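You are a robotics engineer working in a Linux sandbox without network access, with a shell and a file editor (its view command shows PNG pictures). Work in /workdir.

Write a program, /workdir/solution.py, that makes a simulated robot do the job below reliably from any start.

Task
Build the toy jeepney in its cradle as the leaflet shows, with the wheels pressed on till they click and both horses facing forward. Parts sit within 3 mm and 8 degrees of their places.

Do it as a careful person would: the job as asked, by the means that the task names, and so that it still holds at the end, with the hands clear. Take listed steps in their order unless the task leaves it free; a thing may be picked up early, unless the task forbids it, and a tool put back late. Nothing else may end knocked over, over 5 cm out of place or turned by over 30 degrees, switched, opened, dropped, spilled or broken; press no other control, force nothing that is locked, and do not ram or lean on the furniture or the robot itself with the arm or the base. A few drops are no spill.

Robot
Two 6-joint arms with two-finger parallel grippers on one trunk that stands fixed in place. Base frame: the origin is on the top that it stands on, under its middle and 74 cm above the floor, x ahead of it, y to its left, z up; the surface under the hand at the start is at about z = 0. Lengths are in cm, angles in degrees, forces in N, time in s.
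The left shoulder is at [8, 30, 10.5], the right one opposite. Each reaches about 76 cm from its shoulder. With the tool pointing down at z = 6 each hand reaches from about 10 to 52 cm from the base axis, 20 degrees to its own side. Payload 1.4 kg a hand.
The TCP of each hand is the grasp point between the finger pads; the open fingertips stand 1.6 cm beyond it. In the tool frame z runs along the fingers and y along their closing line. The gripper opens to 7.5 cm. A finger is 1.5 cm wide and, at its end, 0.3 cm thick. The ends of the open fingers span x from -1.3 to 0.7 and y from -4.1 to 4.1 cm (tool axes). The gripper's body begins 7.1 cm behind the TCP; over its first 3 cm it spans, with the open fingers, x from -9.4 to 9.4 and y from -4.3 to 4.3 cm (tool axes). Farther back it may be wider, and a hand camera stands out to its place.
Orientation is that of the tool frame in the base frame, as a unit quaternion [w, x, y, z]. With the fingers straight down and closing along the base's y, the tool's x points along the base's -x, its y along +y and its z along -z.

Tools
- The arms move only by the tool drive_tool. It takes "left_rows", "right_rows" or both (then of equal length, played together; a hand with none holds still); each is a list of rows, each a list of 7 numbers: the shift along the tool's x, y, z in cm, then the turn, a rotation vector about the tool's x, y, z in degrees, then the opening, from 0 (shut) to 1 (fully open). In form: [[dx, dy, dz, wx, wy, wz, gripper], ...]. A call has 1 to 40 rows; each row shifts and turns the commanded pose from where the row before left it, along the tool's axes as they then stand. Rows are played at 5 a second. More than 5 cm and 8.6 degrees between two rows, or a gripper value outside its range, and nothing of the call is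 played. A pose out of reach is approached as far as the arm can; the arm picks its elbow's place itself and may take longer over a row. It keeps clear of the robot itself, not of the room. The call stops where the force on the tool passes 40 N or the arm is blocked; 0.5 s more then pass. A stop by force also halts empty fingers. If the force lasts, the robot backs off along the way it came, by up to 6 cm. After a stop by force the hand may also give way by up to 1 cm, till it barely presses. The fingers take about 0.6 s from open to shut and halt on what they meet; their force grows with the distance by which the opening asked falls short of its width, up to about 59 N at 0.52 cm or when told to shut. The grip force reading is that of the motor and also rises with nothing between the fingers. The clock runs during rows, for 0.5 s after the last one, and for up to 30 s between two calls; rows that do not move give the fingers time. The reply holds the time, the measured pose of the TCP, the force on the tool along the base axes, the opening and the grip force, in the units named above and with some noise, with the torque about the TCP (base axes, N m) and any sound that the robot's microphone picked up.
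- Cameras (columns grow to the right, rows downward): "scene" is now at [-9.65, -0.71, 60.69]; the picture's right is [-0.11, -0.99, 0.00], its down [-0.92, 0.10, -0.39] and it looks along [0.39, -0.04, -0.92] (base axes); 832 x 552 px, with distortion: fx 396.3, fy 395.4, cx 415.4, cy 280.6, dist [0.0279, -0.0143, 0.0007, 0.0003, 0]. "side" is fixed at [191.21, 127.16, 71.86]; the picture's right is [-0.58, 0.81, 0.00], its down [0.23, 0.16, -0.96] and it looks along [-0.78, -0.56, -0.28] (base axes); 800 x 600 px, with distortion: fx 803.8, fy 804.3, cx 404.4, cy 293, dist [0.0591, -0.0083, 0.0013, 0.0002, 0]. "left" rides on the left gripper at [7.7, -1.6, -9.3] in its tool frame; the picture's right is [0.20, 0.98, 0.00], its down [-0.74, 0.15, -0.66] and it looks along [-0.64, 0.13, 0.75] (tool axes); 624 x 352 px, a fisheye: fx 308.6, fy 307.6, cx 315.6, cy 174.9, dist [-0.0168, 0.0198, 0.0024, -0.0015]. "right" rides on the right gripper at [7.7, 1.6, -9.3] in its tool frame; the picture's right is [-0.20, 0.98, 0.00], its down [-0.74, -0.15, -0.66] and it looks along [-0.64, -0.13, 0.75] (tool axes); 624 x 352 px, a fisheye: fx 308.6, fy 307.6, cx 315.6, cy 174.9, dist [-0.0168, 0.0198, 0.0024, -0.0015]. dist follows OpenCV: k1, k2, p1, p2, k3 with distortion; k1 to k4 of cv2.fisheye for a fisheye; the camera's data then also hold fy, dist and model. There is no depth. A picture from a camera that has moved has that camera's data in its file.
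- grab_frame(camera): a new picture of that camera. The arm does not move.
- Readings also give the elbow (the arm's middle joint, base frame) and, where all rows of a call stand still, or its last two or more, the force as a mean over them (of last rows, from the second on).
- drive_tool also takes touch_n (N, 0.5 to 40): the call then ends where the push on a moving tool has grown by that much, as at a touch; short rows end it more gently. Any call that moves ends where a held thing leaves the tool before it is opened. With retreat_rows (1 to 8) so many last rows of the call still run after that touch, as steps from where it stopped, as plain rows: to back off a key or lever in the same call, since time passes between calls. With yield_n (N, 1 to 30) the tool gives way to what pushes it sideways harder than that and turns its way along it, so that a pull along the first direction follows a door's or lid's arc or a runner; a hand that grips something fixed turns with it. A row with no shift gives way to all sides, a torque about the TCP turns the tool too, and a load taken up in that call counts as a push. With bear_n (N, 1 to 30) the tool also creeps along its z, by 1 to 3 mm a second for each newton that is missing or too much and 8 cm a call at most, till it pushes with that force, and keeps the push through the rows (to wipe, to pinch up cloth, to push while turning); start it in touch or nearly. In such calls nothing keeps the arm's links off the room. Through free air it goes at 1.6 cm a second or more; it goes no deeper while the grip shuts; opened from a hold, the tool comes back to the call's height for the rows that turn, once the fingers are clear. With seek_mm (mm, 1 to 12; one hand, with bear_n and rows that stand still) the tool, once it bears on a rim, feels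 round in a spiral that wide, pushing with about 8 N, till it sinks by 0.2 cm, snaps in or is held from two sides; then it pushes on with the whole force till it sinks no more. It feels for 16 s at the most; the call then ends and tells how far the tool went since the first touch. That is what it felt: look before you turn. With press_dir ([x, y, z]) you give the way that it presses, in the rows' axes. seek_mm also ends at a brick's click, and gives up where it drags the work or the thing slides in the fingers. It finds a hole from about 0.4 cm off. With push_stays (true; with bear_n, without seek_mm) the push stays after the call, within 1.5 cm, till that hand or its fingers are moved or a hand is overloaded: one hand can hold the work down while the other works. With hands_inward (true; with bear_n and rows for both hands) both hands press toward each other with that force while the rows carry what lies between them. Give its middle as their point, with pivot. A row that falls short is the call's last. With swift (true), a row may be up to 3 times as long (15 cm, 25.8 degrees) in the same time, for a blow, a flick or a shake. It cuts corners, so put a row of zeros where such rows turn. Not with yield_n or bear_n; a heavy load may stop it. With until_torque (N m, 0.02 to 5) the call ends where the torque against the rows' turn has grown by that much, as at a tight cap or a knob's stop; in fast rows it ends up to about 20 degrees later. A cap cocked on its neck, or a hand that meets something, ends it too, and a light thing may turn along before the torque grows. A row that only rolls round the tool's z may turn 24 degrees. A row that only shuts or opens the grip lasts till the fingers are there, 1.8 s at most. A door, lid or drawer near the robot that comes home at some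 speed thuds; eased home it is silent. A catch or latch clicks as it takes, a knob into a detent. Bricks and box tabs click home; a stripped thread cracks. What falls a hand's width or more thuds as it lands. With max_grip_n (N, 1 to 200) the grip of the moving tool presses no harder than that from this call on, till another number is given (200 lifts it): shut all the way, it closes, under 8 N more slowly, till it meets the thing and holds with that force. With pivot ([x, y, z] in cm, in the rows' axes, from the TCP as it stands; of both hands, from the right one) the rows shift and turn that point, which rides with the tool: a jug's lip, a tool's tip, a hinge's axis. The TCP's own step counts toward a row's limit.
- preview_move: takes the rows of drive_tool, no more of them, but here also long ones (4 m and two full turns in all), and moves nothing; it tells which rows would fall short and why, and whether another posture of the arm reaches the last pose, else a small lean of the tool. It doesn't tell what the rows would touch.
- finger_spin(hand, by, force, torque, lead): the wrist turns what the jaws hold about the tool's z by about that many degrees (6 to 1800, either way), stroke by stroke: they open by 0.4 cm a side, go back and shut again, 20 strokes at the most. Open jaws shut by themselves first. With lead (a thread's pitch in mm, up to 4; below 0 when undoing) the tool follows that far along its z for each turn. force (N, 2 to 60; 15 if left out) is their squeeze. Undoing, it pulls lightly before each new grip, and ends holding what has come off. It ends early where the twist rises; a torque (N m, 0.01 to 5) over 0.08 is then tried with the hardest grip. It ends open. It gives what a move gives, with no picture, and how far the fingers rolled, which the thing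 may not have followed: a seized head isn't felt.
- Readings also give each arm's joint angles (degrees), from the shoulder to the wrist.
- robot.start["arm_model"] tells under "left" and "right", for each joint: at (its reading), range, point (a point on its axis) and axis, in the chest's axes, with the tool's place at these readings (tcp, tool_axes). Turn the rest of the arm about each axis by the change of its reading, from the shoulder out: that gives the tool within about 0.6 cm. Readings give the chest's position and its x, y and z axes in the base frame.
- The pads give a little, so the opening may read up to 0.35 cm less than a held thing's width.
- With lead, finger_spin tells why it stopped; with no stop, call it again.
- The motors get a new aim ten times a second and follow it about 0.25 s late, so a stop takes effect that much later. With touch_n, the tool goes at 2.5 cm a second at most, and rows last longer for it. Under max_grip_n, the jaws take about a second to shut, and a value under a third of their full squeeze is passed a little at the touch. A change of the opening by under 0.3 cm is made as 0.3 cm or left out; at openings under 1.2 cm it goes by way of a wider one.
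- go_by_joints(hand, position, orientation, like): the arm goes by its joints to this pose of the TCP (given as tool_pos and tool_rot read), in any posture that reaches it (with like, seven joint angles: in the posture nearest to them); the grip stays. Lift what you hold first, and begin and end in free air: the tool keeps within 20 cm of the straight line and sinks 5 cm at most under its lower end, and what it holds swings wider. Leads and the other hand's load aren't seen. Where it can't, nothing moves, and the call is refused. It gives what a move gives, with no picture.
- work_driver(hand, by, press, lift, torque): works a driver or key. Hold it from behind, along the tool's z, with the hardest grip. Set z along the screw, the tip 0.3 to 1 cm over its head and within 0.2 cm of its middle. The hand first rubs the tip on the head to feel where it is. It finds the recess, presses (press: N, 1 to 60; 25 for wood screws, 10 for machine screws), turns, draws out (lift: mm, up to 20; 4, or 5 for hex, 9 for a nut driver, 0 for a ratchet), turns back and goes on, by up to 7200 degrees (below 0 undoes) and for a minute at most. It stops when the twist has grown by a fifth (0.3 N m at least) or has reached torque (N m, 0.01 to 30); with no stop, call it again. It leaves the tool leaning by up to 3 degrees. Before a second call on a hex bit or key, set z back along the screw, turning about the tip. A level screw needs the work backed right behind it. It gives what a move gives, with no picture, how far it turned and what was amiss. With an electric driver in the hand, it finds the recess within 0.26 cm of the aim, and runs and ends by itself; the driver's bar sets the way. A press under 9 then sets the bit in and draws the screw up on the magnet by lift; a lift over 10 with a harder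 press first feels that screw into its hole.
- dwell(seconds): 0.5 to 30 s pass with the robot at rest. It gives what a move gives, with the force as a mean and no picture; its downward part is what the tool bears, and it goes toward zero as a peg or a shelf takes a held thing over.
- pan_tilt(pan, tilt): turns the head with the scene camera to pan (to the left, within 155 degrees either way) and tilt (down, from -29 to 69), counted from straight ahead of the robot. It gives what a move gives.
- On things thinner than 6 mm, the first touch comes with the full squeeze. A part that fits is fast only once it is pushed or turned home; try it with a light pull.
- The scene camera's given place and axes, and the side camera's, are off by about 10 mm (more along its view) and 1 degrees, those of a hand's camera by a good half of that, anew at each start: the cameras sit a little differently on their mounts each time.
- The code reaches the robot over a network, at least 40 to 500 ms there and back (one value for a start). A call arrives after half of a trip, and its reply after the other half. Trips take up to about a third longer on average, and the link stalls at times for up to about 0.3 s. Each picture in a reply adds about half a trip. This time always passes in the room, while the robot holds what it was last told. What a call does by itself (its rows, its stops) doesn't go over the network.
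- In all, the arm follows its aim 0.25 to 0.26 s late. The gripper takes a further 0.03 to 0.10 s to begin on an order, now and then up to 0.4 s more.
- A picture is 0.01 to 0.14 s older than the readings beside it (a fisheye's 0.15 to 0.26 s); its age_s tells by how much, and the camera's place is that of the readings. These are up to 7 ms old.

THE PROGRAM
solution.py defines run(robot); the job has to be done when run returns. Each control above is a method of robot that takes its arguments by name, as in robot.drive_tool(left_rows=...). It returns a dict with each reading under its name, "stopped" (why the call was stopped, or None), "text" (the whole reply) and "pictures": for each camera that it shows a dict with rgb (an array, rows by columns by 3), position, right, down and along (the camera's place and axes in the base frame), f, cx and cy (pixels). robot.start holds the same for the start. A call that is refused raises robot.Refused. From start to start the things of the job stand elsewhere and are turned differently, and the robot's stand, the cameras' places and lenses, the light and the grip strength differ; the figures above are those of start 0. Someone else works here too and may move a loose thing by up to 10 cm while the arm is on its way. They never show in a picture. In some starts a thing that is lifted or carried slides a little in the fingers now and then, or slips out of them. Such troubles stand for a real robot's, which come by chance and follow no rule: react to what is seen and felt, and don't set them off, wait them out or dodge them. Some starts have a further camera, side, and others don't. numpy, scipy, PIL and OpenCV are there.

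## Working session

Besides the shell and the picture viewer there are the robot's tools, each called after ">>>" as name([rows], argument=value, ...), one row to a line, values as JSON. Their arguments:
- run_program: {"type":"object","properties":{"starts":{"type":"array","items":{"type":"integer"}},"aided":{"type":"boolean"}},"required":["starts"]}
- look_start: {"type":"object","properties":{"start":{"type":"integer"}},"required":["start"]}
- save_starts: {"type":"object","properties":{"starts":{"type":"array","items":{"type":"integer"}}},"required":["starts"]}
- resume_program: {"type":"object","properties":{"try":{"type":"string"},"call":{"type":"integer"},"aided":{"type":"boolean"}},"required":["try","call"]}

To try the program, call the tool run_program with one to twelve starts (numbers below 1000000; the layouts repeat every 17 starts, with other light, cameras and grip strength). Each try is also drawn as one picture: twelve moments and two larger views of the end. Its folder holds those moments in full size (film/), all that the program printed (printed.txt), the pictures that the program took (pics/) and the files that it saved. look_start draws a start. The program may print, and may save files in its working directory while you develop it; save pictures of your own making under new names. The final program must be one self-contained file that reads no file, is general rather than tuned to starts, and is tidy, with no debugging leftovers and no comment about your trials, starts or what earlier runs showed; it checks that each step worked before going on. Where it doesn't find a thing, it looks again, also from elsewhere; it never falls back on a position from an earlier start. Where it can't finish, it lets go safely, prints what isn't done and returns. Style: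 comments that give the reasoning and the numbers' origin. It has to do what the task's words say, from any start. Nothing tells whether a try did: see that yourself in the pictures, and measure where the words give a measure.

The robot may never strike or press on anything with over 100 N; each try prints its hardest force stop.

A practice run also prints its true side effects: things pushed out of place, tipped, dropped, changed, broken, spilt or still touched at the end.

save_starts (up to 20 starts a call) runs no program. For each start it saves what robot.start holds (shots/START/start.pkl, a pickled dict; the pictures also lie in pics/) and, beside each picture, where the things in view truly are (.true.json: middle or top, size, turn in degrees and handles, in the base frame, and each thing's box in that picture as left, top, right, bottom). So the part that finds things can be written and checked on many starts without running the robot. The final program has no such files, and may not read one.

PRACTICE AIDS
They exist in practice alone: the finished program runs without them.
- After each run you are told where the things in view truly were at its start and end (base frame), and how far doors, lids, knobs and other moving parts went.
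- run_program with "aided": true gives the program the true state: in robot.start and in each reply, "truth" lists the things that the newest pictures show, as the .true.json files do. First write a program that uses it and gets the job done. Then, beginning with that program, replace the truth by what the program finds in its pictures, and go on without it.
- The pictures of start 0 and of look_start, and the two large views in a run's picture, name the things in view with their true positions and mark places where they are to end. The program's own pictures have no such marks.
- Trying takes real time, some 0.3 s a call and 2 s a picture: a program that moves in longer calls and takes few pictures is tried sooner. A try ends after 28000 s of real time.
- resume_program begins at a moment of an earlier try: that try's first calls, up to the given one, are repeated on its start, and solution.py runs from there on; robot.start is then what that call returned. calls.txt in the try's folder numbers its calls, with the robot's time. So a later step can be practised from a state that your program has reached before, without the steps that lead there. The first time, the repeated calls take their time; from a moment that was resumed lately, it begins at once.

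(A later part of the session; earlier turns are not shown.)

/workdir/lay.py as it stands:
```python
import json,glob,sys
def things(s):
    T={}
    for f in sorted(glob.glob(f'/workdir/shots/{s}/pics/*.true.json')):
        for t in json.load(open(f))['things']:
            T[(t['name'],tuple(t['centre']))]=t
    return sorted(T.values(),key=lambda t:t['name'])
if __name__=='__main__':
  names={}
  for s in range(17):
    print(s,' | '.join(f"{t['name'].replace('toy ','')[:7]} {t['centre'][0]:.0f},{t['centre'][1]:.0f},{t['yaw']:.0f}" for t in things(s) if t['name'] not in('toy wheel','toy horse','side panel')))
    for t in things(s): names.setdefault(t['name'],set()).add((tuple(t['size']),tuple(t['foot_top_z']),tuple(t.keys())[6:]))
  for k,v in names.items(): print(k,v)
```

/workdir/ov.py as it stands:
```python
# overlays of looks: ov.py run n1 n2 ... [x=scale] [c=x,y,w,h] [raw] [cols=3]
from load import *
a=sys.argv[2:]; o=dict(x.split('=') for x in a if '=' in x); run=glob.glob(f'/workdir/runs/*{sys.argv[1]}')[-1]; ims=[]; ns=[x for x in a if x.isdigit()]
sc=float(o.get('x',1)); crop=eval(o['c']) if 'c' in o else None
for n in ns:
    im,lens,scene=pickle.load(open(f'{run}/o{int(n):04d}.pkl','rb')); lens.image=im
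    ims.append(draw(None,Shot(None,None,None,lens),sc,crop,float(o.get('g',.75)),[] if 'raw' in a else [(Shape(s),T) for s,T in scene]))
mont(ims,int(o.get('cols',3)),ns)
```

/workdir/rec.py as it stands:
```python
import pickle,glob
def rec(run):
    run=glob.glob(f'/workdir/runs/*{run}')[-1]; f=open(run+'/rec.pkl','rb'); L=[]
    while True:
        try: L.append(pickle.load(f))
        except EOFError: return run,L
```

```bash
cd /workdir; export OMP_NUM_THREADS=1 OPENBLAS_NUM_THREADS=1; python ov.py 011_start16 64 66 68 76 78 80 x=1.5 c=140,30,340,260 cols=3; grep -v "  fit " runs/011_start16/log.txt | grep -v " rows " | cut -c1-170 | tail -32
```

```text
 285  757.2  34.5m   look hand 0.78/0.3/924, left board 0.84/0.7/108 
 285  757.2  34.7m MOVE bonnet left cost 11.4 grip -2.75 0.00 2.80 | 0.0 130.0 0.0 skew 8 0 0 to table
 287  770.1  35.0m   look hand 0.78/0.3/915, bonnet 0.67/2.0/578 || true -7.8 44.7 2.0 yaw 106 err -0.07 -0.03 -0.08
 289  772.2  35.1m   look hand 0.78/0.3/909, bonnet! 0.29/1.0/746 || true -7.8 44.7 2.0 yaw 106 err -0.07 -0.03 -0.08
 289  772.2  35.1m    SETBACK the bonnet is not where it was
 291  776.5  35.2m   look hand 0.76/0.3/919, left board 0.86/1.5/113 
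 293  785.2  35.5m   look bonnet 0.64/1.2/968, hand 0.83/0.6/916, left board 0.84/1.2/88 
 293  785.2  35.7m MOVE bonnet left cost 11.4 grip -2.75 0.00 2.80 | 0.0 130.0 0.0 skew 8 0 0 to table
 295  800.7  36.1m   look hand 0.77/0.4/916, bonnet 0.70/1.3/541 || true -7.8 44.7 2.0 yaw 106 err 0.03 -0.07 -0.06
 297  802.7  36.2m   look hand 0.77/0.4/916, bonnet! 0.28/1.9/740 || true -7.8 44.7 2.0 yaw 106 err 0.03 -0.07 -0.06
 297  802.7  36.2m    SETBACK the bonnet is not where it was
 299  807.1  36.4m   look hand 0.78/0.3/924, left board 0.88/0.6/107 
 301  815.8  36.7m   look bonnet 0.62/0.6/922, hand 0.83/0.6/911, left board 0.88/0.9/82 
 301  815.8  36.8m MOVE bonnet left cost 11.4 grip -2.75 0.00 2.80 | 0.0 130.0 0.0 skew 8 0 0 to table
 303  831.1  37.2m   look hand 0.77/0.4/916, bonnet 0.71/1.3/541 || true -7.8 44.7 2.0 yaw 106 err 0.01 -0.14 -0.09
 305  833.3  37.3m   look hand 0.76/0.5/916, bonnet! 0.28/1.8/729 || true -7.8 44.7 2.0 yaw 106 err 0.01 -0.14 -0.09
 305  833.3  37.3m    SETBACK the bonnet is not where it was
 307  837.7  37.5m   look hand 0.77/0.3/927, left board 0.82/1.0/120 
 309  845.5  37.7m   look bonnet 0.64/0.3/956, hand 0.83/0.6/916, left board 0.89/1.2/85 
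 309  845.5  37.9m MOVE bonnet left cost 11.4 grip -2.75 0.00 2.80 | 0.0 130.0 0.0 skew 8 0 0 to table
 311  859.0  38.2m   look hand 0.76/0.4/917, bonnet 0.71/1.6/547 || true -7.8 44.7 2.0 yaw 106 err 0.01 -0.15 -0.09
 313  861.4  38.3m   look hand 0.76/0.4/916, bonnet! 0.28/2.8/733 || true -7.8 44.7 2.0 yaw 106 err 0.01 -0.15 -0.09
 313  861.4  38.3m    SETBACK the bonnet is not where it was
 315  865.8  38.5m   look hand 0.77/0.3/927, left board 0.78/0.7/127 
 315  865.8  38.7m MOVE bonnet left cost 11.4 grip -2.75 0.00 2.80 | 0.0 130.0 0.0 skew 8 0 0 to table
 317  878.8  39.1m   look hand 0.80/0.3/913, bonnet 0.73/0.9/526 || true -7.8 44.7 2.0 yaw 106 err -0.09 -0.06 -0.09
 319  881.0  39.2m   look hand 0.81/0.4/917, bonnet! 0.29/2.0/737 || true -7.8 44.7 2.0 yaw 106 err -0.09 -0.06 -0.09
 319  881.0  39.2m    SETBACK the bonnet is not where it was
 321  885.4  39.4m   look hand 0.76/0.3/926, left board 0.81/1.0/117 
 323  893.7  39.7m   look bonnet 0.62/0.3/958, hand 0.83/0.6/912, left board 0.89/1.0/86 
 323  893.7  39.9m MOVE bonnet left cost 11.4 grip -2.75 0.00 2.80 | 0.0 130.0 0.0 skew 8 0 0 to table
END real 2414.232944726944 cpu 405.780716406
```

View /workdir/v/m.jpg

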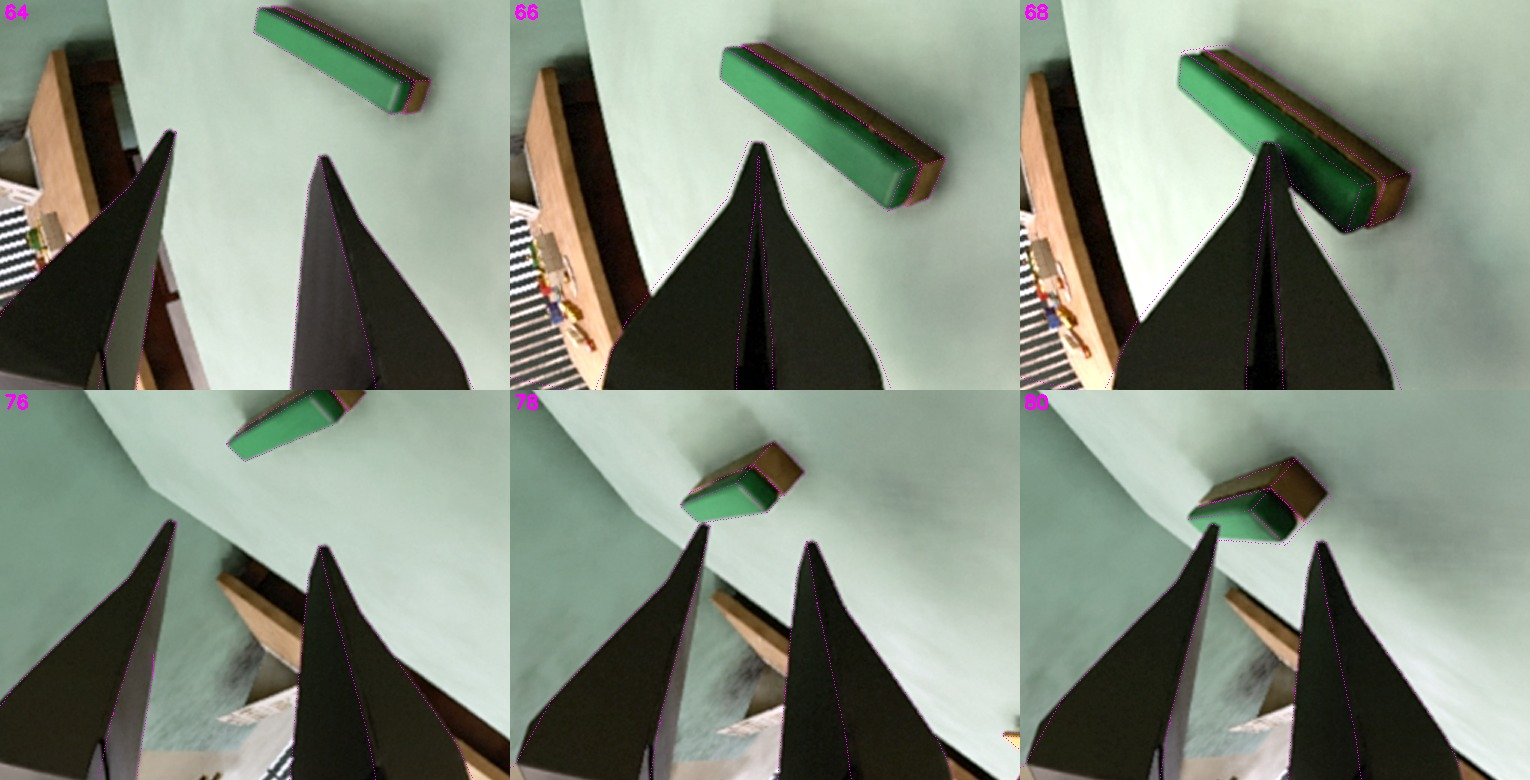

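```bash
cd /workdir; export OMP_NUM_THREADS=1 OPENBLAS_NUM_THREADS=1; python ov.py 011_start16 287 289 x=2.2 c=170,0,300,220 cols=2; cp v/m.jpg v/a.jpg;  python ov.py 011_start2 179 189 x=2.2 c=120,0,340,300 cols=2; cp v/m.jpg v/b.jpg; cat pm.py | head -70
```

```text
from vis0 import *
PAR=dict(
chassis=dict(x0=-12.8,x1=12.7,w=4.3,z0=3.6,z1=4.6,bx0=-13.5,bx1=-12.9,bw=4.6,bz0=3.7,bz1=4.7,sx=13.5,sw=1.8,sz=3.8,
  cx=4.5,chx=7.9,cy=3.55,chy=.5,wall=.25,cz=5.4,wx=-4.4,whx=.5,why=3.3,pa=2.6,pb=9.6,py=2.0,pc=-10.7,pd=-6.7,pr=.32,pr2=.18,pz=5.25,pz2=5.6,
  af=-8.3,ar=7.7,az=2.8,r=.25,ay=5.5,ay2=5.8,r2=.15,cr=.55,cy0=4.3,cy1=4.45,kx0=-11,kx1=11,kw=3.2,kz=2.0),
board=dict(hx=12.5,hy=6.5,z=.8,z2=1.5,wall=.25,w1=-8.3,w2=.1,wy=4.0,whx=1.75,why=.85,px=-4,py=4,phx=7.6,phy=.5,hx0=9.5,hy0=4.9,hhx=.5,hhy=1.05,sx=9.5,sy=3.1,shx=.5,shy=3.2),
wheel=dict(r=2.2,h=.7,hub=1.25,cap=.7),
bench=dict(l=5,w=.8,z1=1.3,l2=5,w2=.8,z=2.2),
screen=dict(t=.35,w=3.05,z1=3.3,z2=5.6,z=6.2,p=.35,pm=.2),
panel=dict(l=7.5,t=.35,z1=2.7,z0=.9,z2=3.4,z3=5.5,z=6.2,p=.25,px=3.6),
bonnet=dict(x0=-3.3,x1=3.6,w=2.8,z=3.3,fx0=-3.0,fx1=2.2,fw=5.6,fz0=1.0,fz1=1.3,sx=-1.8,sy=1.55,shx=1.0,shy=.5,wall=.2,sz=4.0,lx=-3.6,ly=2.1,lz=2.1,lr=.5,gw=1.4,gx=-3.45,gz0=.5,gz1=2.8),
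roof=dict(l=9,w=4.35,z0=.5,z1=1.1,kx0=-8.6,kx1=9,kw=4.35,kt=.25,x0=-2.8,x1=5.0,lw=2.0,lz=2.9,s1=-1.2,s2=3.3,sw=.1,rx0=-5.8,rx1=8.4,ry0=3.7,ry1=4.0,rz=1.6,sx=-7.2,shx=.5,shy=2.75,wall=.22,sz=1.8),
sign=dict(t=.35,w=2.6,z=2.6),
horse=dict(t=.3,bl=.9,bt=.4,bx=.3,bz=.7,a=-.5,b=-.2,c=.75,d=1.1,z1=1.5,z2=2.4,n0=0.0,n1=-.75,n2=-1.1,n3=-.55,nz=3.5,m=-1.5,mz=3.1,mz0=2.85,tx=1.5,tz=1.6),
)
class D(dict):
    __getattr__=dict.__getitem__
def solids(name,p):
    p=D(p)
    if name=='chassis':
        s=[box(p.x0,p.x1,-p.w,p.w,p.z0,p.z1,BLACK),box(p.bx0,p.bx1,-p.bw,p.bw,p.bz0,p.bz1,CHROME),box(p.x1,p.sx,-p.sw,p.sw,p.sz-.2,p.sz,CHROME),
           box(p.kx0,p.kx1,-p.kw,p.kw,0,p.kz,WOOD),box(p.kx0,p.kx1,-p.kw,p.kw,p.kz,p.z0,ANY)]
        s+=socket(p.wx,0,p.whx,p.why,p.wall,p.z1,p.cz,CHROME)
        for g in(-1,1):
            s+=socket(p.cx,g*p.cy,p.chx,p.chy,p.wall,p.z1,p.cz,CHROME)
            for x in(p.af,p.ar):
                c=np.array([x,p.az])
                s+=[rod(c,p.cr,1,g*p.cy0,g*p.cy1,CHROME),rod(c,p.r,1,g*p.cy1,g*p.ay,CHROME),rod(c,p.r,1,g*p.ay,g*p.ay2,CHROME,p.r2),box(x-.7,x+.7,g*p.kw,g*p.cy0,2.0,p.z0,BLACK)]
        for c in [(p.pa,p.py),(p.pa,-p.py),(p.pb,p.py),(p.pb,-p.py),(p.pc,0),(p.pd,0)]:
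            c=np.array(c); s+=[rod(c,p.pr,2,p.z1,p.pz,WOOD),rod(c,p.pr,2,p.pz,p.pz2,WOOD,p.pr2)]
        return s
    if name.startswith('board'):
        g=1 if name=='boardL' else -1
        s=[box(-p.hx,p.hx,-p.hy,p.hy,0,p.z,WOOD)]
        for a in [(p.w1,-g*p.wy,p.whx,p.why),(p.w2,-g*p.wy,p.whx,p.why),(p.px,g*p.py,p.phx,p.phy),(p.hx0,g*p.hy0,p.hhx,p.hhy),(p.sx,-g*p.sy,p.shx,p.shy)]: s+=socket(*a,p.wall,p.z,p.z2,WOOD)
        return s
    if name=='wheel':
        c=np.zeros(2); return [rod(c,p.r,1,-p.h,p.h,BLACK,sides=24),rod(c,p.hub,1,p.h,p.h+.02,YELLOW,sides=16),rod(c,p.cap,1,p.h,p.h+.04,CHROME)]
    if name=='bench': return [box(-p.l,p.l,-p.w,p.w,0,p.z1,WOOD),box(-p.l2,p.l2,-p.w2,p.w2,p.z1,p.z,GREEN)]
    if name=='screen':
        return [box(-p.t,p.t,-p.w,p.w,0,p.z1,RED),box(-p.t,p.t,-p.w,p.w,p.z2,p.z,RED),box(-p.t,p.t,-p.pm,p.pm,p.z1,p.z2,CHROME),box(-.1,.1,-p.w+p.p,p.w-p.p,p.z1,p.z2,ANY)]+[box(-p.t,p.t,g*p.w,g*(p.w-p.p),p.z1,p.z2,CHROME) for g in(-1,1)]
    if name=='panel':
        return [box(-p.l,p.l,-p.t,p.t,0,p.z0,ANY),box(-p.l,p.l,-p.t,p.t,p.z0,p.z1,RED),box(-p.l,p.l,-p.t,p.t,p.z1,p.z2,CHROME),box(-p.l,p.l,-p.t,p.t,p.z3,p.z,YELLOW)]+[box(x-p.p,x+p.p,-p.t,p.t,p.z2,p.z3,CHROME) for x in(-p.l+p.p,-p.px,0,p.px,p.l-p.p)]
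    if name=='bonnet':
        s=[box(p.x0,p.x1,-p.w,p.w,0,p.z,RED),box(p.gx,p.x0,-p.gw,p.gw,p.gz0,p.gz1,ANY)]
        for g in(-1,1): s+=[box(p.fx0,p.fx1,g*p.w,g*p.fw,p.fz0,p.fz1,YELLOW),rod(np.array([g*p.ly,p.lz]),p.lr,0,p.lx,p.x0,CHROME)]+socket(p.sx,g*p.sy,p.shx,p.shy,p.wall,p.z,p.sz,CHROME)
        return s
    if name=='roof':
        s=[box(-p.l,p.l,-p.w,p.w,p.z0,p.z1,BLUE),box(p.x0,p.x1,-p.lw,p.lw,p.z1,p.lz,WOOD)]+socket(p.sx,0,p.shx,p.shy,p.wall,p.z1,p.sz,CHROME)
        for g in(-1,1): s+=[box(p.kx0,p.kx1,g*p.kw,g*(p.kw-p.kt),0,p.z0,YELLOW),box(p.rx0,p.rx1,g*p.ry0,g*p.ry1,p.z1,p.rz,CHROME)]
        return s+[box(x-p.sw,x+p.sw,-p.lw-.02,p.lw+.02,p.z1,p.lz+.02,BLACK) for x in(p.s1,p.s2)]
    if name=='sign': return [box(-p.t,p.t,-p.w,p.w,0,p.z,YELLOW)]
    if name=='horse':
        return [box(p.bx-p.bl,p.bx+p.bl,-p.bt,p.bt,0,p.bz,CHROME),box(p.a,p.b,-p.t,p.t,p.bz,p.z1,CHROME),box(p.c,p.d,-p.t,p.t,p.bz,p.z1,CHROME),box(p.a,p.d,-p.t,p.t,p.z1,p.z2,CHROME),
          prism([(p.n1,p.z2),(p.n0,p.z2),(p.n3,p.nz),(p.n2,p.nz)],1,-p.t,p.t,CHROME)]
import pickle,os
def load():
    if os.path.exists('/workdir/par.pkl'):
        for k,v in pickle.load(open('/workdir/par.pkl','rb')).items(): PAR[k].update({a:b for a,b in v.items() if a in PAR[k]})
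def key(n): return 'board' if n.startswith('board') else n
def shape(n): return Shape(solids(n,PAR[key(n)]))
```

View /workdir/v/a.jpg

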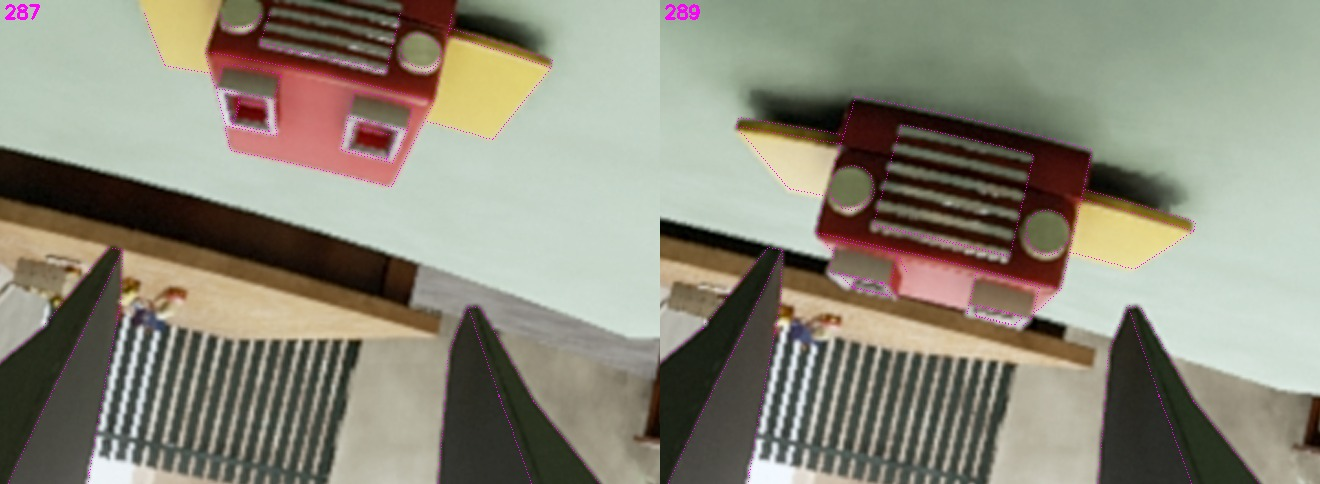

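View /workdir/v/b.jpg

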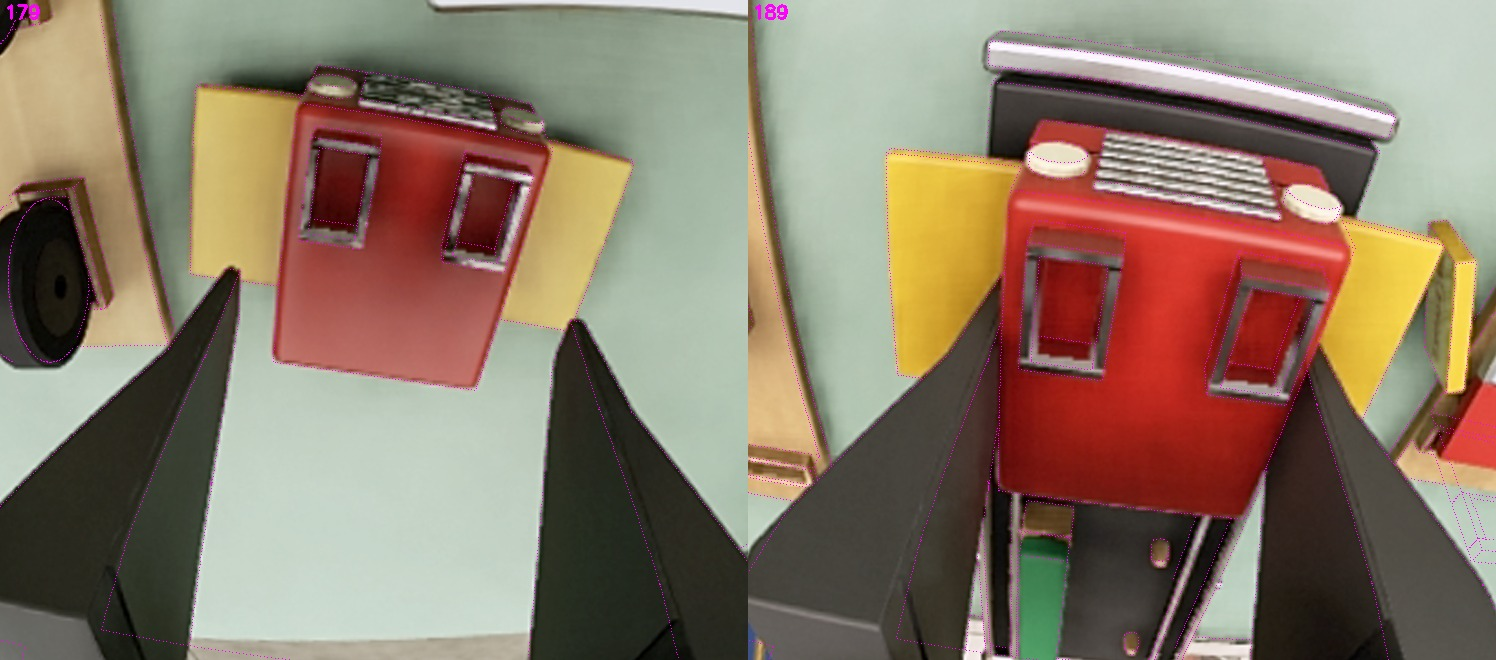

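```bash
cd /workdir; export OMP_NUM_THREADS=1 OPENBLAS_NUM_THREADS=1; python lay.py | tail -12 | cut -c1-400; cat t15.py; cat ins.py
```

```text
16 jeepney 43,13,-45 | parts b 56,28,-140 | route s 61,9,-35 | bench 61,42,113 | bench 81,31,3 | bonnet 69,52,37 | roof 24,-23,77 | windscr 60,18,-50
jeepney leaflet {((42.0, 19.3, 26.5), (0.0, 26.5), ('box',))}
parts board {((13.0, 25.0, 1.5), (0.0, 1.5), ('box',))}
route sign {((0.7, 5.2, 2.6), (0.0, 3.5), ()), ((0.7, 5.2, 2.6), (0.8, 3.4), ('box',)), ((0.7, 5.2, 2.6), (0.0, 2.6), ()), ((0.7, 5.2, 2.6), (0.0, 2.6), ('box',)), ((0.7, 5.2, 2.6), (0.0, 0.7), ('box',))}
side panel {((15.0, 0.7, 6.2), (0.8, 7.0), ('box',))}
toy bench {((10.0, 1.6, 2.2), (0.0, 2.2), ('box',))}
toy bonnet {((7.2, 11.2, 4.0), (0.0, 4.0), ('box',))}
toy horse {((3.0, 0.8, 3.6), (0.8, 4.4), ()), ((3.0, 0.8, 3.6), (0.8, 4.4), ('box',))}
toy roof {((18.0, 8.7, 2.9), (0.0, 2.9), ('box',))}
toy wheel {((4.4, 4.4, 1.4), (0.6, 5.4), ()), ((4.4, 4.4, 1.4), (0.6, 5.4), ('box',))}
windscreen {((0.7, 6.1, 6.2), (0.8, 7.0), ('box',))}
jeepney chassis {((27.0, 9.2, 3.6), (2.0, 5.6), ('box',))}
from load import *
from rec import rec
from scipy.optimize import minimize
D=[]
for name,hi in (('008_start7',47),('008_start10',47),('010_start10',236)):
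    run,L=rec(name); C=[t for r in L for t in r[2].get('truth',[]) if 'chassis' in t['name']][0]; C=flat(*C['centre'][:2],C['yaw']*DEG)@shift(-.05,0,0)
    for n in range(19,hi):
        if not os.path.exists(f'{run}/o{n:04d}.pkl'): continue
        _,_,scene=pickle.load(open(f'{run}/o{n:04d}.pkl','rb')); scene=[(Shape(s),T) for s,T in scene]
        view=View(L[n][2]['pictures']['left'])
        m=Match(view,[scene[5]]+scene[:5]+scene[6:],np.diag(spread(.2,.5)**2))
        if m.length<500 or m.score<.4: continue
        toW=C@inv(m.pose); d=untwist(inv(scene[5][1])@m.pose)
        wh=[k for k,(s,T) in enumerate(scene) if len(s.solids[0][0])==24]
        for k in wh:
            T=toW@scene[k][1]; t=min([t for t in L[n][2]['truth'] if 'wheel' in t['name']],key=lambda t:np.linalg.norm(t['centre']-T[:3,3]))
            if np.linalg.norm(scene[k][1][:3,3])>24 or np.linalg.norm(t['centre']-T[:3,3])>1 or abs((inv(C)@T)[1,3])>8: continue
            T[:3,3]=t['centre']; T=inv(toW)@T; others=scene[:k]+scene[k+1:]
            if Edges(view,[(SHAPES['wheel'],T)]+others,3).length<120: continue
            D.append((name,n,view,T,others,toW,np.array(t['centre']),abs((inv(C)@toW@T)[1,3])<5.4,C))
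print(len(D),sum(d[7] for d in D))
def wheel(R,a,r,b,sides=32):
    return Shape([rod((0,0),R,1,-a,a,BLACK,sides=sides),rod((0,0),R,1,a,b,BLACK,r,sides),rod((0,0),R,1,-a,-b,BLACK,r,sides),rod((0,0),1.33,1,b,b+.04,YELLOW,sides=16)])
def ev(p,v=False):
    S=wheel(*p); sc=[]; E=[]; s2=[]
    for name,n,view,T,others,toW,t,on,C in D:
        cov=np.diag(spread(.15,1.)**2); m=Match(view,[(S,T)]+others,cov); m=Match(view,[(S,m.pose)]+others,cov); sc.append(m.score)
        s2.append(Match(view,[(S,T)]+others,np.diag(spread(.03,1.)**2)).score)
        e=(toW@m.pose)[:3,3]-t; e[1]*=np.sign((inv(C)@toW@T)[1,3]); E.append(e)
        if v: print(name,n,on,round(m.score,2),e)
    E=np.array(E); h=np.array([d[7] for d in D]); print(p,np.mean(sc).round(3),np.mean(s2).round(3),'on axle',E[h].mean(0),E[h].std(0),'held',E[~h].mean(0),E[~h].std(0),flush=True)
if __name__=='__main__':
  for p in [(2.13,.53,2.0,.62),(2.2,.5,1.95,.7),(2.18,.5,1.9,.7),(2.18,.45,1.9,.7),(2.2,.45,1.9,.68),(2.17,.5,1.9,.66),(2.2,.4,1.9,.65)]: ev(p)
# summary of insertion attempts: ins.py RUNPREFIX [kinds]
import sys,glob,re
for d in sorted(glob.glob(f'/workdir/runs/{sys.argv[1]}*')):
    kind=None; last=''; out=[]
    for l in open(d+'/log.txt'):
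        w=l.split()
        if 'MOVE' in w: kind=w[4]; show=len(sys.argv)<3 or kind in sys.argv[2:]; cnt=0; show and out.append(f"\n {w[0]} {kind} {w[5][0]} c{w[7]} skew {' '.join(w[-5:-2])} to {w[-1]}:")
        elif kind and show:
            if 'look' in w and 'err' in w: last=' '.join(w[w.index('err')+1:][:3]); tr=' '.join(w[w.index('true')+1:][:3])
            if 'hover' in w:
                cnt+=1
                if cnt<=5: out.append(f"\n     {w[0]} hover[{' '.join(w[4:7])}] err[{last}]")
            elif 'seated' in w and cnt<=5: out.append(f" ->[{' '.join(w[4:7])}]")
            elif 'press' in w and cnt<=5: out.append(f" p{w[4]}:{w[5]}")
            elif 'LEFT' in w: out.append(f"\n     LEFT after {cnt} true {tr} err {last}")
            elif 'SETBACK' in w: out.append('\n     SETBACK '+' '.join(w[4:]))
    if out: print(d[-11:],''.join(out))
```

```bash
cd /workdir; grep -c MOVE runs/011_*/log.txt | tr '\n' ' '; grep -h SETBACK runs/011_*/log.txt | cut -c20- | sed 's/^ *SETBACK//' | sort | uniq -c | sort -rn; grep -n "slipped" runs/011_*/log.txt | cut -c1-150; grep -v "  fit " runs/011_start4/log.txt | cut -c1-180 | sed -n 10,75p
```

```text
runs/011_start0/log.txt:7 runs/011_start1/log.txt:17 runs/011_start10/log.txt:9 runs/011_start13/log.txt:0 runs/011_start16/log.txt:31 runs/011_start2/log.txt:4 runs/011_start3/log.txt:8 runs/011_start4/log.txt:12 runs/011_start5/log.txt:1 runs/011_start6/log.txt:7 runs/011_start7/log.txt:15 runs/011_start8/log.txt:7      20  there is no way to bring the horse to its place
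     19  the bonnet is not where it was
     11  the bench is not where it was
     10  there is no way to bring the windscreen to its place
      9  the bench cannot be reached
      6  the bench does not go into its place
      4  out of reach
      3  the roof does not go into its place
      2  the panel does not go into its place
      2  the arm was stopped
      1  the wheel sits in the fingers otherwise than planned
      1  the roof was not found
      1  the horse does not go into its place
      1  the bench was not found
      1  the bench sits in the fingers otherwise than planned
      1  something is in the way of the bonnet
  17   20.7   1.1m l rows 4  lag -0.12 0.04 -0.05 | -0.2 0.3 0.2 F -1 -0 2 w 1.16  
CHECKPOINT 8 call 18
  18   20.7   1.7m MOVE panel left cost 0.5 grip -0.25 0.00 5.87 | 0.0 170.0 0.0 skew 0 0 0 to chassis
  19   38.2   2.2m r rows 3  lag 0.03 -0.22 -0.28 | 0.1 0.0 -0.1 F -1 1 -2 w 7.51  
  20   42.8   2.4m l rows 19  lag -0.01 -0.12 0.11 | 0.3 -0.1 -0.6 F -3 4 -2 w 1.87  
  21   42.8   2.5m   look hand 0.77/0.3/656, right board 0.70/1.7/411, panel 0.77/1.2/279, chassis 0.47/1.4/1107, roof 0.54/1.4/738 || true -0.7 -23.8 3.9 yaw 18 err -0.03 0.09 0.0
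  22   46.5   2.6m l rows 4  lag -0.07 -0.07 0.03 | 0.2 0.0 0.2 F 1 -1 1 w 1.87  
  23   46.5   2.7m   look hand 0.73/0.4/667, right board 0.74/0.7/421, panel 0.71/0.3/306, chassis 0.45/1.0/1114, roof 0.65/1.1/906 || true -0.7 -23.8 3.9 yaw 18 err -0.04 0.06 0.0
  24   49.8   2.8m l rows 5  lag -0.09 -0.04 0.23 | 0.1 0.0 0.4 F -2 0 2 w 1.87  
  25   51.2   2.9m l rows 2  lag -0.08 -0.06 0.18 | 0.1 0.0 0.3 F -3 1 -0 w 0.61  
  25   51.2   2.9m   gripped 0.61 of 0.66 off -0.00 0.00 -0.16 | 0.1 0.1 -0.2
  26   53.0   3.0m l rows 5  lag 0.02 0.07 -0.10 | -0.0 0.0 0.2 F -0 -0 -3 w 0.61  
  27   53.0   3.1m   look hand 0.65/0.4/671, panel 0.60/0.4/297, chassis 0.48/0.7/1120, right board 0.72/1.1/442, roof 0.71/1.0/964 || true -0.4 -23.8 5.1 yaw 18 err -0.15 -0.01 0.
  28   57.0   3.4m l rows 9  lag -0.15 0.05 0.06 | 0.3 0.1 0.2 F -7 2 -4 w 0.61  
  29   57.0   3.5m   look hand 0.61/0.3/676, panel 0.59/2.1/182, chassis 0.49/2.1/558, right board 0.82/0.8/417, sign 0.79/1.8/192 || true 4.0 -3.4 10.3 yaw 1 err -1.35 0.04 -0.34
  30   60.1   3.6m l rows 4  lag -0.19 0.14 -0.06 | -0.1 -0.6 0.3 F 6 -1 1 w 0.61  
  31   60.1   3.7m   look hand 0.65/0.3/693, panel 0.50/0.6/242, chassis 0.49/2.1/602, right board 0.82/0.7/384, bench 0.72/0.9/525, sign 0.76/0.9/205 || true 5.3 -3.6 9.3 yaw -1 e
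  32   62.6   3.8m l rows 2  lag -0.22 0.19 -0.02 | -0.3 -0.5 0.3 F -0 -0 -3 w 0.61  
  32   62.6   3.8m   hover -0.03 -0.07 1.13 | -0.2 -0.1 -0.1 in hand 2.34 0.04 5.93 | -1.2 -165.1 -0.2
  33   64.4   4.0m l rows 5  lag -0.15 0.17 0.08 | -0.3 -0.4 0.1 F 2 -1 1 w 0.61  
  33   64.4   4.0m   seated 0.07 0.01 0.46 | 0.0 -0.1 -0.2 in hand 2.34 0.04 5.93 | -1.2 -165.1 -0.2
  34   66.0   4.1m l rows 4  lag -0.02 0.19 0.24 | 0.0 0.1 0.1 F 6 -1 7 w 0.61  
  34   66.0   4.1m   seated 0.14 -0.00 0.13 | 0.3 -0.5 0.1 in hand 2.34 0.04 5.93 | -1.2 -165.1 -0.2
  35   66.0   4.2m   look hand 0.63/0.3/683, panel 0.51/0.9/245, chassis 0.51/0.9/683, right board 0.81/1.0/395, bench 0.70/1.6/534, sign 0.79/0.9/218 || true 5.6 -3.6 8.5 yaw -1 e
  36   70.3   4.4m l rows 8  lag -0.15 0.10 -0.20 | 0.1 0.1 0.1 F 0 -1 -3 w 1.39  
  37   70.3   4.4m   look hand 0.68/0.7/718, chassis 0.50/1.4/602, panel 0.50/0.9/266, right board 0.82/1.3/337, sign 0.85/0.9/180 || true 5.7 -3.5 8.3 yaw 0 err -1.51 0.05 -0.43
  37   70.3   4.4m   LEFT panel 0.01 0.01 0.00 | -0.8 -0.2 0.2
CHECKPOINT 9 call 37
  37   70.3   4.4m MOVE panel left cost 1.6 grip -0.54 0.00 5.73 | 0.0 150.0 0.0 skew 0 0 0 to chassis
  38   74.7   4.5m l rows 10  lag 0.04 -0.25 0.11 | 0.2 -0.1 -0.2 F -8 -5 -3 w 1.9  
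  39   74.7   4.6m   look hand 0.85/0.3/645, left board 0.77/1.7/431, panel 0.72/0.3/214, chassis 0.43/0.7/739, bonnet 0.70/1.7/255 || true -9.1 25.8 3.9 yaw 0 err 0.07 -0.03 -0.01
  40   77.8   4.7m l rows 4  lag -0.13 0.05 -0.20 | -0.3 -0.2 0.0 F 5 4 2 w 1.9  
  41   77.8   4.8m   look hand 0.87/0.3/650, left board 0.78/2.2/345, panel 0.68/0.7/309, chassis 0.45/0.4/690, bonnet 0.64/0.9/264, bench 0.68/1.0/320 || true -9.1 25.8 3.9 yaw 0 
  42   80.4   4.9m l rows 2  lag 0.23 -0.16 0.07 | -0.1 0.0 -0.3 F 6 2 2 w 1.9  
  43   81.5   4.9m l rows 2  lag 0.16 -0.02 -0.07 | -0.1 0.0 -0.1 F -4 -2 -2 w 1.9  
  44   83.3   5.0m l rows 5  lag 0.03 0.03 0.17 | -0.3 0.2 -0.2 F -0 0 1 w 1.9  
  45   84.7   5.1m l rows 2  lag -0.03 -0.02 0.08 | -0.2 0.1 -0.2 F 5 4 5 w 0.61  
  45   84.7   5.1m   gripped 0.61 of 0.66 off 0.18 0.00 -0.14 | 0.1 -0.1 0.1
  46   86.3   5.2m l rows 4  lag -0.07 -0.05 0.04 | -0.1 0.2 -0.3 F -7 -3 -2 w 0.61  
  47   86.3   5.2m   look hand 0.73/0.3/681, panel 0.57/0.6/303, chassis 0.46/0.5/640, left board 0.79/0.5/260, bonnet 0.69/0.6/191, bench 0.73/0.9/354 || true -9.1 26.0 5.4 yaw -1
  48   90.7   5.5m l rows 10  lag 0.13 0.11 -0.24 | -0.5 -0.4 -0.3 F 7 -1 2 w 0.61  
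  49   90.7   5.5m   look hand 0.76/0.3/677, panel 0.42/0.7/284, chassis 0.64/1.0/332, left board 0.85/1.8/264, bench 0.71/1.4/383 || true 4.3 3.3 10.5 yaw -1 err -0.06 0.01 -0.02
  50   93.4   5.7m l rows 4  lag 0.07 0.06 -0.16 | -0.4 -0.4 -0.2 F 8 -0 1 w 0.61  
  51   93.4   5.8m   look hand 0.77/0.3/673, panel 0.47/0.4/280, chassis 0.72/1.6/440, left board 0.88/1.5/288, bench 0.66/0.7/493 || true 4.1 3.7 9.0 yaw 0 err -0.07 -0.06 -0.01
  52   95.8   5.9m l rows 2  lag -0.02 0.05 -0.11 | -0.4 -0.4 -0.2 F 0 0 -0 w 0.61  
  53   97.0   6.0m l rows 2  lag -0.11 0.07 -0.06 | -0.3 -0.4 -0.2 F 2 0 -0 w 0.61  
  54   98.1   6.0m l rows 2  lag -0.20 0.11 -0.03 | -0.2 -0.4 -0.2 F -1 1 -1 w 0.61  
  54   98.1   6.0m   hover -0.09 -0.03 1.08 | 0.1 -0.0 0.0 in hand 2.33 0.01 5.40 | 0.1 -149.2 0.1
  55   99.9   6.1m l rows 5  lag -0.01 0.19 0.11 | -0.0 -0.2 -0.3 F 0 1 2 w 0.61  
  55   99.9   6.1m   seated 0.12 -0.05 0.58 | 0.2 -0.2 0.1 in hand 2.33 0.01 5.40 | 0.1 -149.2 0.1
  56  101.3   6.2m l rows 3  lag -0.08 0.03 -0.12 | 0.2 0.0 -0.3 F -2 1 -3 w 0.61  
  57  102.5   6.3m l rows 2  lag -0.05 0.00 -0.06 | 0.2 0.1 0.0 F 0 -0 -1 w 0.61  
  58  102.5   6.4m   look hand 0.77/0.3/686, panel 0.47/0.4/277, chassis 0.69/0.8/432, left board 0.87/1.4/288, bench 0.62/0.6/482 || true 4.3 3.6 9.2 yaw 0 err -0.16 -0.03 -0.08
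  59  105.3   6.5m l rows 2  lag -0.02 -0.01 0.03 | 0.1 0.1 0.2 F 0 -1 1 w 0.61  
  60  106.5   6.6m l rows 2  lag -0.09 0.02 0.05 | -0.2 -0.1 0.3 F 1 -0 2 w 0.61  
  60  106.5   6.6m   hover -0.09 -0.05 1.08 | -0.3 0.2 -0.1 in hand 2.36 0.01 5.39 | 0.1 -149.0 0.2
  61  108.3   6.7m l rows 5  lag -0.07 0.08 0.05 | -0.2 -0.5 0.3 F 4 -0 1 w 0.61  
  61  108.3   6.7m   seated -0.03 -0.06 0.36 | -0.1 0.4 0.0 in hand 2.36 0.01 5.39 | 0.1 -149.0 0.2
  62  109.7   6.8m l rows 3  lag -0.09 0.02 0.12 | -0.2 -0.4 0.3 F 6 -0 5 w 0.61  
  62  109.7   6.8m   seated -0.05 0.07 -0.00 | 0.1 -0.0 0.0 in hand 2.36 0.01 5.39 | 0.1 -149.0 0.2
  63  109.7   6.9m   look hand 0.75/0.3/680, panel 0.51/0.8/286, chassis 0.64/0.6/517, left board 0.88/0.8/303, right board 0.84/0.9/93, bench 0.60/0.6/599, sign! 0.26/0.1/67 || tr
  64  114.5   7.1m l rows 8  lag -0.11 -0.09 -0.12 | 0.2 0.1 0.1 F 2 -0 -0 w 1.39  
  65  114.5   7.2m   look hand 0.77/0.7/752, chassis 0.63/0.8/381, panel 0.83/0.9/216, left board 0.88/1.1/306, bench 0.76/0.6/432, sign 0.94/0.3/30 || true 4.2 3.6 7.9 yaw 0 err 0
  65  114.5   7.2m   LEFT panel 0.04 0.05 0.00 | -0.0 0.1 0.0
CHECKPOINT 10 call 65
  65  114.5   7.2m MOVE roof left cost 0.5 grip 0.90 0.00 2.96 | 0.0 160.0 0.0 skew 0 0 0 to chassis
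```

```bash
cd /workdir; export OMP_NUM_THREADS=1 OPENBLAS_NUM_THREADS=1; python ov.py 011_start4 23 27 29 31 35 37 x=1.3 c=140,0,380,330 cols=3;  grep -v "  fit " runs/011_start4/log.txt | grep -v " rows " | cut -c1-230 | sed -n 34,80p
```

```text
  67  120.2   7.4m   look hand 0.85/0.4/828, roof 0.50/2.3/774, chassis 0.67/1.0/93 || true 1.4 -39.3 1.5 yaw -6 err 0.08 0.04 -0.03
  69  122.5   7.6m   look hand 0.81/0.4/814, roof 0.60/2.2/1029, chassis 0.69/0.8/69, right board 0.78/1.1/551 || true 1.4 -39.3 1.5 yaw -6 err 0.10 0.04 -0.02
  71  125.0   7.7m   look hand 0.80/0.4/795, roof 0.64/2.3/1126, chassis 0.77/0.4/43, right board 0.73/0.9/550 || true 1.4 -39.3 1.5 yaw -6 err 0.10 0.03 -0.03
  74  130.7   7.9m   gripped 3.94 of 3.86 off -0.01 0.11 0.06 | 0.2 -0.2 -0.0
  76  132.5   8.1m   look hand 0.79/0.3/549, roof 0.64/1.2/1141, right board 0.67/1.4/511 || true 1.4 -39.3 2.5 yaw -6 err 0.15 0.08 0.08
  78  137.2   8.4m   look hand 0.79/0.1/539, roof 0.66/0.7/1133, sign 0.98/0.7/34 || true 3.1 0.1 14.5 yaw 0 err -0.00 0.03 -0.02
  80  139.8   8.6m   look hand 0.78/0.1/554, roof 0.65/0.5/1145, bench 0.80/0.3/53, sign 0.92/0.5/52 || true 3.5 0.1 13.0 yaw 0 err 0.11 -0.07 -0.04
  83  144.5   8.9m   hover 0.08 -0.04 1.11 | -0.1 -0.3 -0.1 in hand 1.79 -0.02 2.48 | -0.2 -159.9 0.4
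  84  146.2   9.1m   seated 0.28 -0.20 0.74 | -0.5 -0.8 -0.1 in hand 1.79 -0.02 2.48 | -0.2 -159.9 0.4
  87  148.7   9.3m   look hand 0.78/0.2/551, roof 0.67/0.6/1147, bench 0.74/0.5/62, sign 0.87/2.2/50 || true 3.5 -0.1 13.0 yaw 0 err -0.07 0.05 -0.03
  90  153.2   9.6m   hover 0.04 0.01 1.11 | -0.1 -0.5 0.0 in hand 1.77 -0.02 2.50 | -0.2 -160.3 0.4
  91  155.0   9.7m   seated 0.18 -0.15 0.68 | -0.1 -0.2 -0.4 in hand 1.77 -0.02 2.50 | -0.2 -160.3 0.4
  94  157.4   9.9m   look hand 0.79/0.2/540, roof 0.67/1.9/1118, bench 0.69/0.4/73, sign 0.89/1.4/59 || true 3.3 -0.0 12.8 yaw -1 err -0.08 0.04 0.05
  95  159.4  10.0m   hover -0.17 0.00 1.16 | -0.1 -0.2 0.1 in hand 1.71 -0.02 2.57 | -0.1 -162.2 0.4
  96  161.4  10.2m   seated -0.14 -0.20 0.58 | -0.1 -0.6 -0.3 in hand 1.71 -0.02 2.57 | -0.1 -162.2 0.4
  99  164.0  10.4m   look hand 0.74/0.1/544, roof 0.71/2.4/1220, bench 0.75/0.7/99, sign 0.88/1.0/102 || true 3.0 -0.0 12.9 yaw -1 err -0.05 0.04 -0.04
 102  168.4  10.7m   hover 0.23 -0.06 1.07 | -0.2 0.0 0.2 in hand 1.63 -0.02 2.65 | -0.1 -164.6 0.3
 103  170.2  10.8m   seated 0.11 -0.28 0.65 | -1.2 -0.3 0.2 in hand 1.63 -0.02 2.65 | -0.1 -164.6 0.3
 106  172.8  11.0m   look hand 0.74/0.1/550, roof 0.71/0.9/1225, bench 0.67/0.9/87, sign 0.87/1.2/110 || true 3.4 0.3 12.9 yaw -1 err 0.07 -0.02 0.01
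 107  174.9  11.2m   hover 0.00 0.21 1.14 | 0.2 -0.1 -0.2 in hand 1.61 -0.02 2.68 | -0.1 -165.4 0.3
 108  176.7  11.3m   seated 0.26 0.00 0.70 | -0.1 -0.7 -0.3 in hand 1.61 -0.02 2.68 | -0.1 -165.4 0.3
 111  179.1  11.5m   look hand 0.76/0.2/553, roof 0.74/0.7/1222, bench 0.74/0.9/129, sign 0.88/0.7/108 || true 3.5 0.1 12.8 yaw 0 err 0.03 -0.06 0.01
 114  183.7  11.8m   hover 0.01 -0.03 1.12 | -0.2 0.1 0.4 in hand 1.59 -0.02 2.70 | -0.1 -166.0 0.2
 115  185.6  11.9m   seated 0.16 -0.57 0.61 | -0.7 -0.8 -0.2 in hand 1.59 -0.02 2.70 | -0.1 -166.0 0.2
 118  188.4  12.1m   look hand 0.76/0.2/552, roof 0.72/1.1/1216, bench 0.71/1.5/125, sign 0.87/1.2/110 || true 2.9 -0.1 12.9 yaw 0 err 0.06 0.04 0.06
 118  188.4  12.1m   hover -0.30 -0.03 1.09 | 0.3 -0.6 -0.1 in hand 1.56 -0.02 2.73 | -0.0 -167.0 0.1
 119  191.1  12.3m   seated -0.10 -0.20 0.67 | -0.1 -1.0 -0.2 in hand 1.56 -0.02 2.73 | -0.0 -167.0 0.1
 122  193.8  12.6m   look hand 0.76/0.2/547, roof 0.73/1.5/1231, bench 0.77/1.9/147, sign 0.88/1.2/108 || true 3.3 0.1 12.8 yaw -1 err 0.07 -0.00 0.04
 124  197.1  12.8m   hover 0.29 0.03 1.11 | 0.2 -0.0 -0.1 in hand 1.51 -0.02 2.77 | -0.0 -168.5 0.1
 125  198.9  12.9m   seated 0.13 -0.23 0.70 | -0.5 0.1 0.0 in hand 1.51 -0.02 2.77 | -0.0 -168.5 0.1
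 126  200.1  13.0m    SETBACK the roof does not go into its place
 126  200.1  13.0m MOVE roof left cost 2.1 grip 0.93 0.02 3.01 | 0.0 168.5 -0.1 skew 0 0 0 to chassis
 128  201.5  13.2m   look hand 0.76/0.2/541, roof 0.73/0.9/1235, sign 0.84/0.9/94 || true 3.3 -0.1 14.3 yaw 0 err -0.02 0.09 0.07
 130  204.0  13.4m   look hand 0.76/0.2/546, roof 0.73/0.3/1237, bench 0.77/2.0/146, sign 0.87/2.1/104 || true 3.2 -0.1 13.3 yaw -1 err 0.04 0.02 -0.02
 133  208.5  13.6m   hover 0.10 0.01 1.09 | -0.2 -0.2 -0.1 in hand 1.47 -0.02 2.80 | 0.1 -169.7 -0.1
 134  210.3  13.8m   seated 0.17 -0.13 0.72 | -0.5 -0.6 0.1 in hand 1.47 -0.02 2.80 | 0.1 -169.7 -0.1
 137  212.7  14.0m   look hand 0.76/0.3/539, roof 0.72/0.7/1217, bench 0.77/1.3/168, sign 0.87/0.6/111 || true 3.2 -0.1 12.9 yaw 0 err 0.07 0.02 0.06
 138  215.0  14.1m   hover 0.00 -0.05 1.07 | 0.0 -0.5 0.0 in hand 1.45 -0.02 2.82 | 0.1 -170.4 -0.1
 139  216.8  14.3m   seated -0.02 -0.07 0.58 | -0.2 -0.4 -0.0 in hand 1.45 -0.02 2.82 | 0.1 -170.4 -0.1
 142  219.4  14.6m   look hand 0.72/0.2/543, roof 0.73/2.8/1237, bench 0.81/0.9/173, sign 0.87/0.6/116 || true 2.9 0.1 12.9 yaw 0 err 0.04 0.01 -0.01
 142  219.4  14.6m    SETBACK out of reach
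 142  219.4  14.7m MOVE roof left cost 5.5 grip 0.99 0.02 3.02 | -0.1 173.2 0.2 skew 0 0 0 to table
 144  230.9  15.7m   look hand 0.76/0.2/432, roof 0.70/0.3/1239 || true -1.9 -41.5 3.9 yaw -99 err 0.06 0.08 0.04
 150  239.9  16.2m   look hand 0.75/0.7/621, roof 0.70/1.1/1086 || true -1.6 -41.9 1.5 yaw -99 err 0.05 0.09 0.10
 150  239.9  16.2m   LEFT roof -0.08 0.10 0.14 | 1.9 0.6 0.0
 150  239.9  16.2m MOVE roof left cost 0.5 grip 0.90 0.00 2.96 | 0.0 160.0 0.0 skew 0 0 0 to chassis
 152  243.0  16.4m   look hand 0.65/0.5/638, roof 0.57/1.9/782 || true -1.6 -41.9 1.5 yaw -99 err -0.00 0.06 0.14
```

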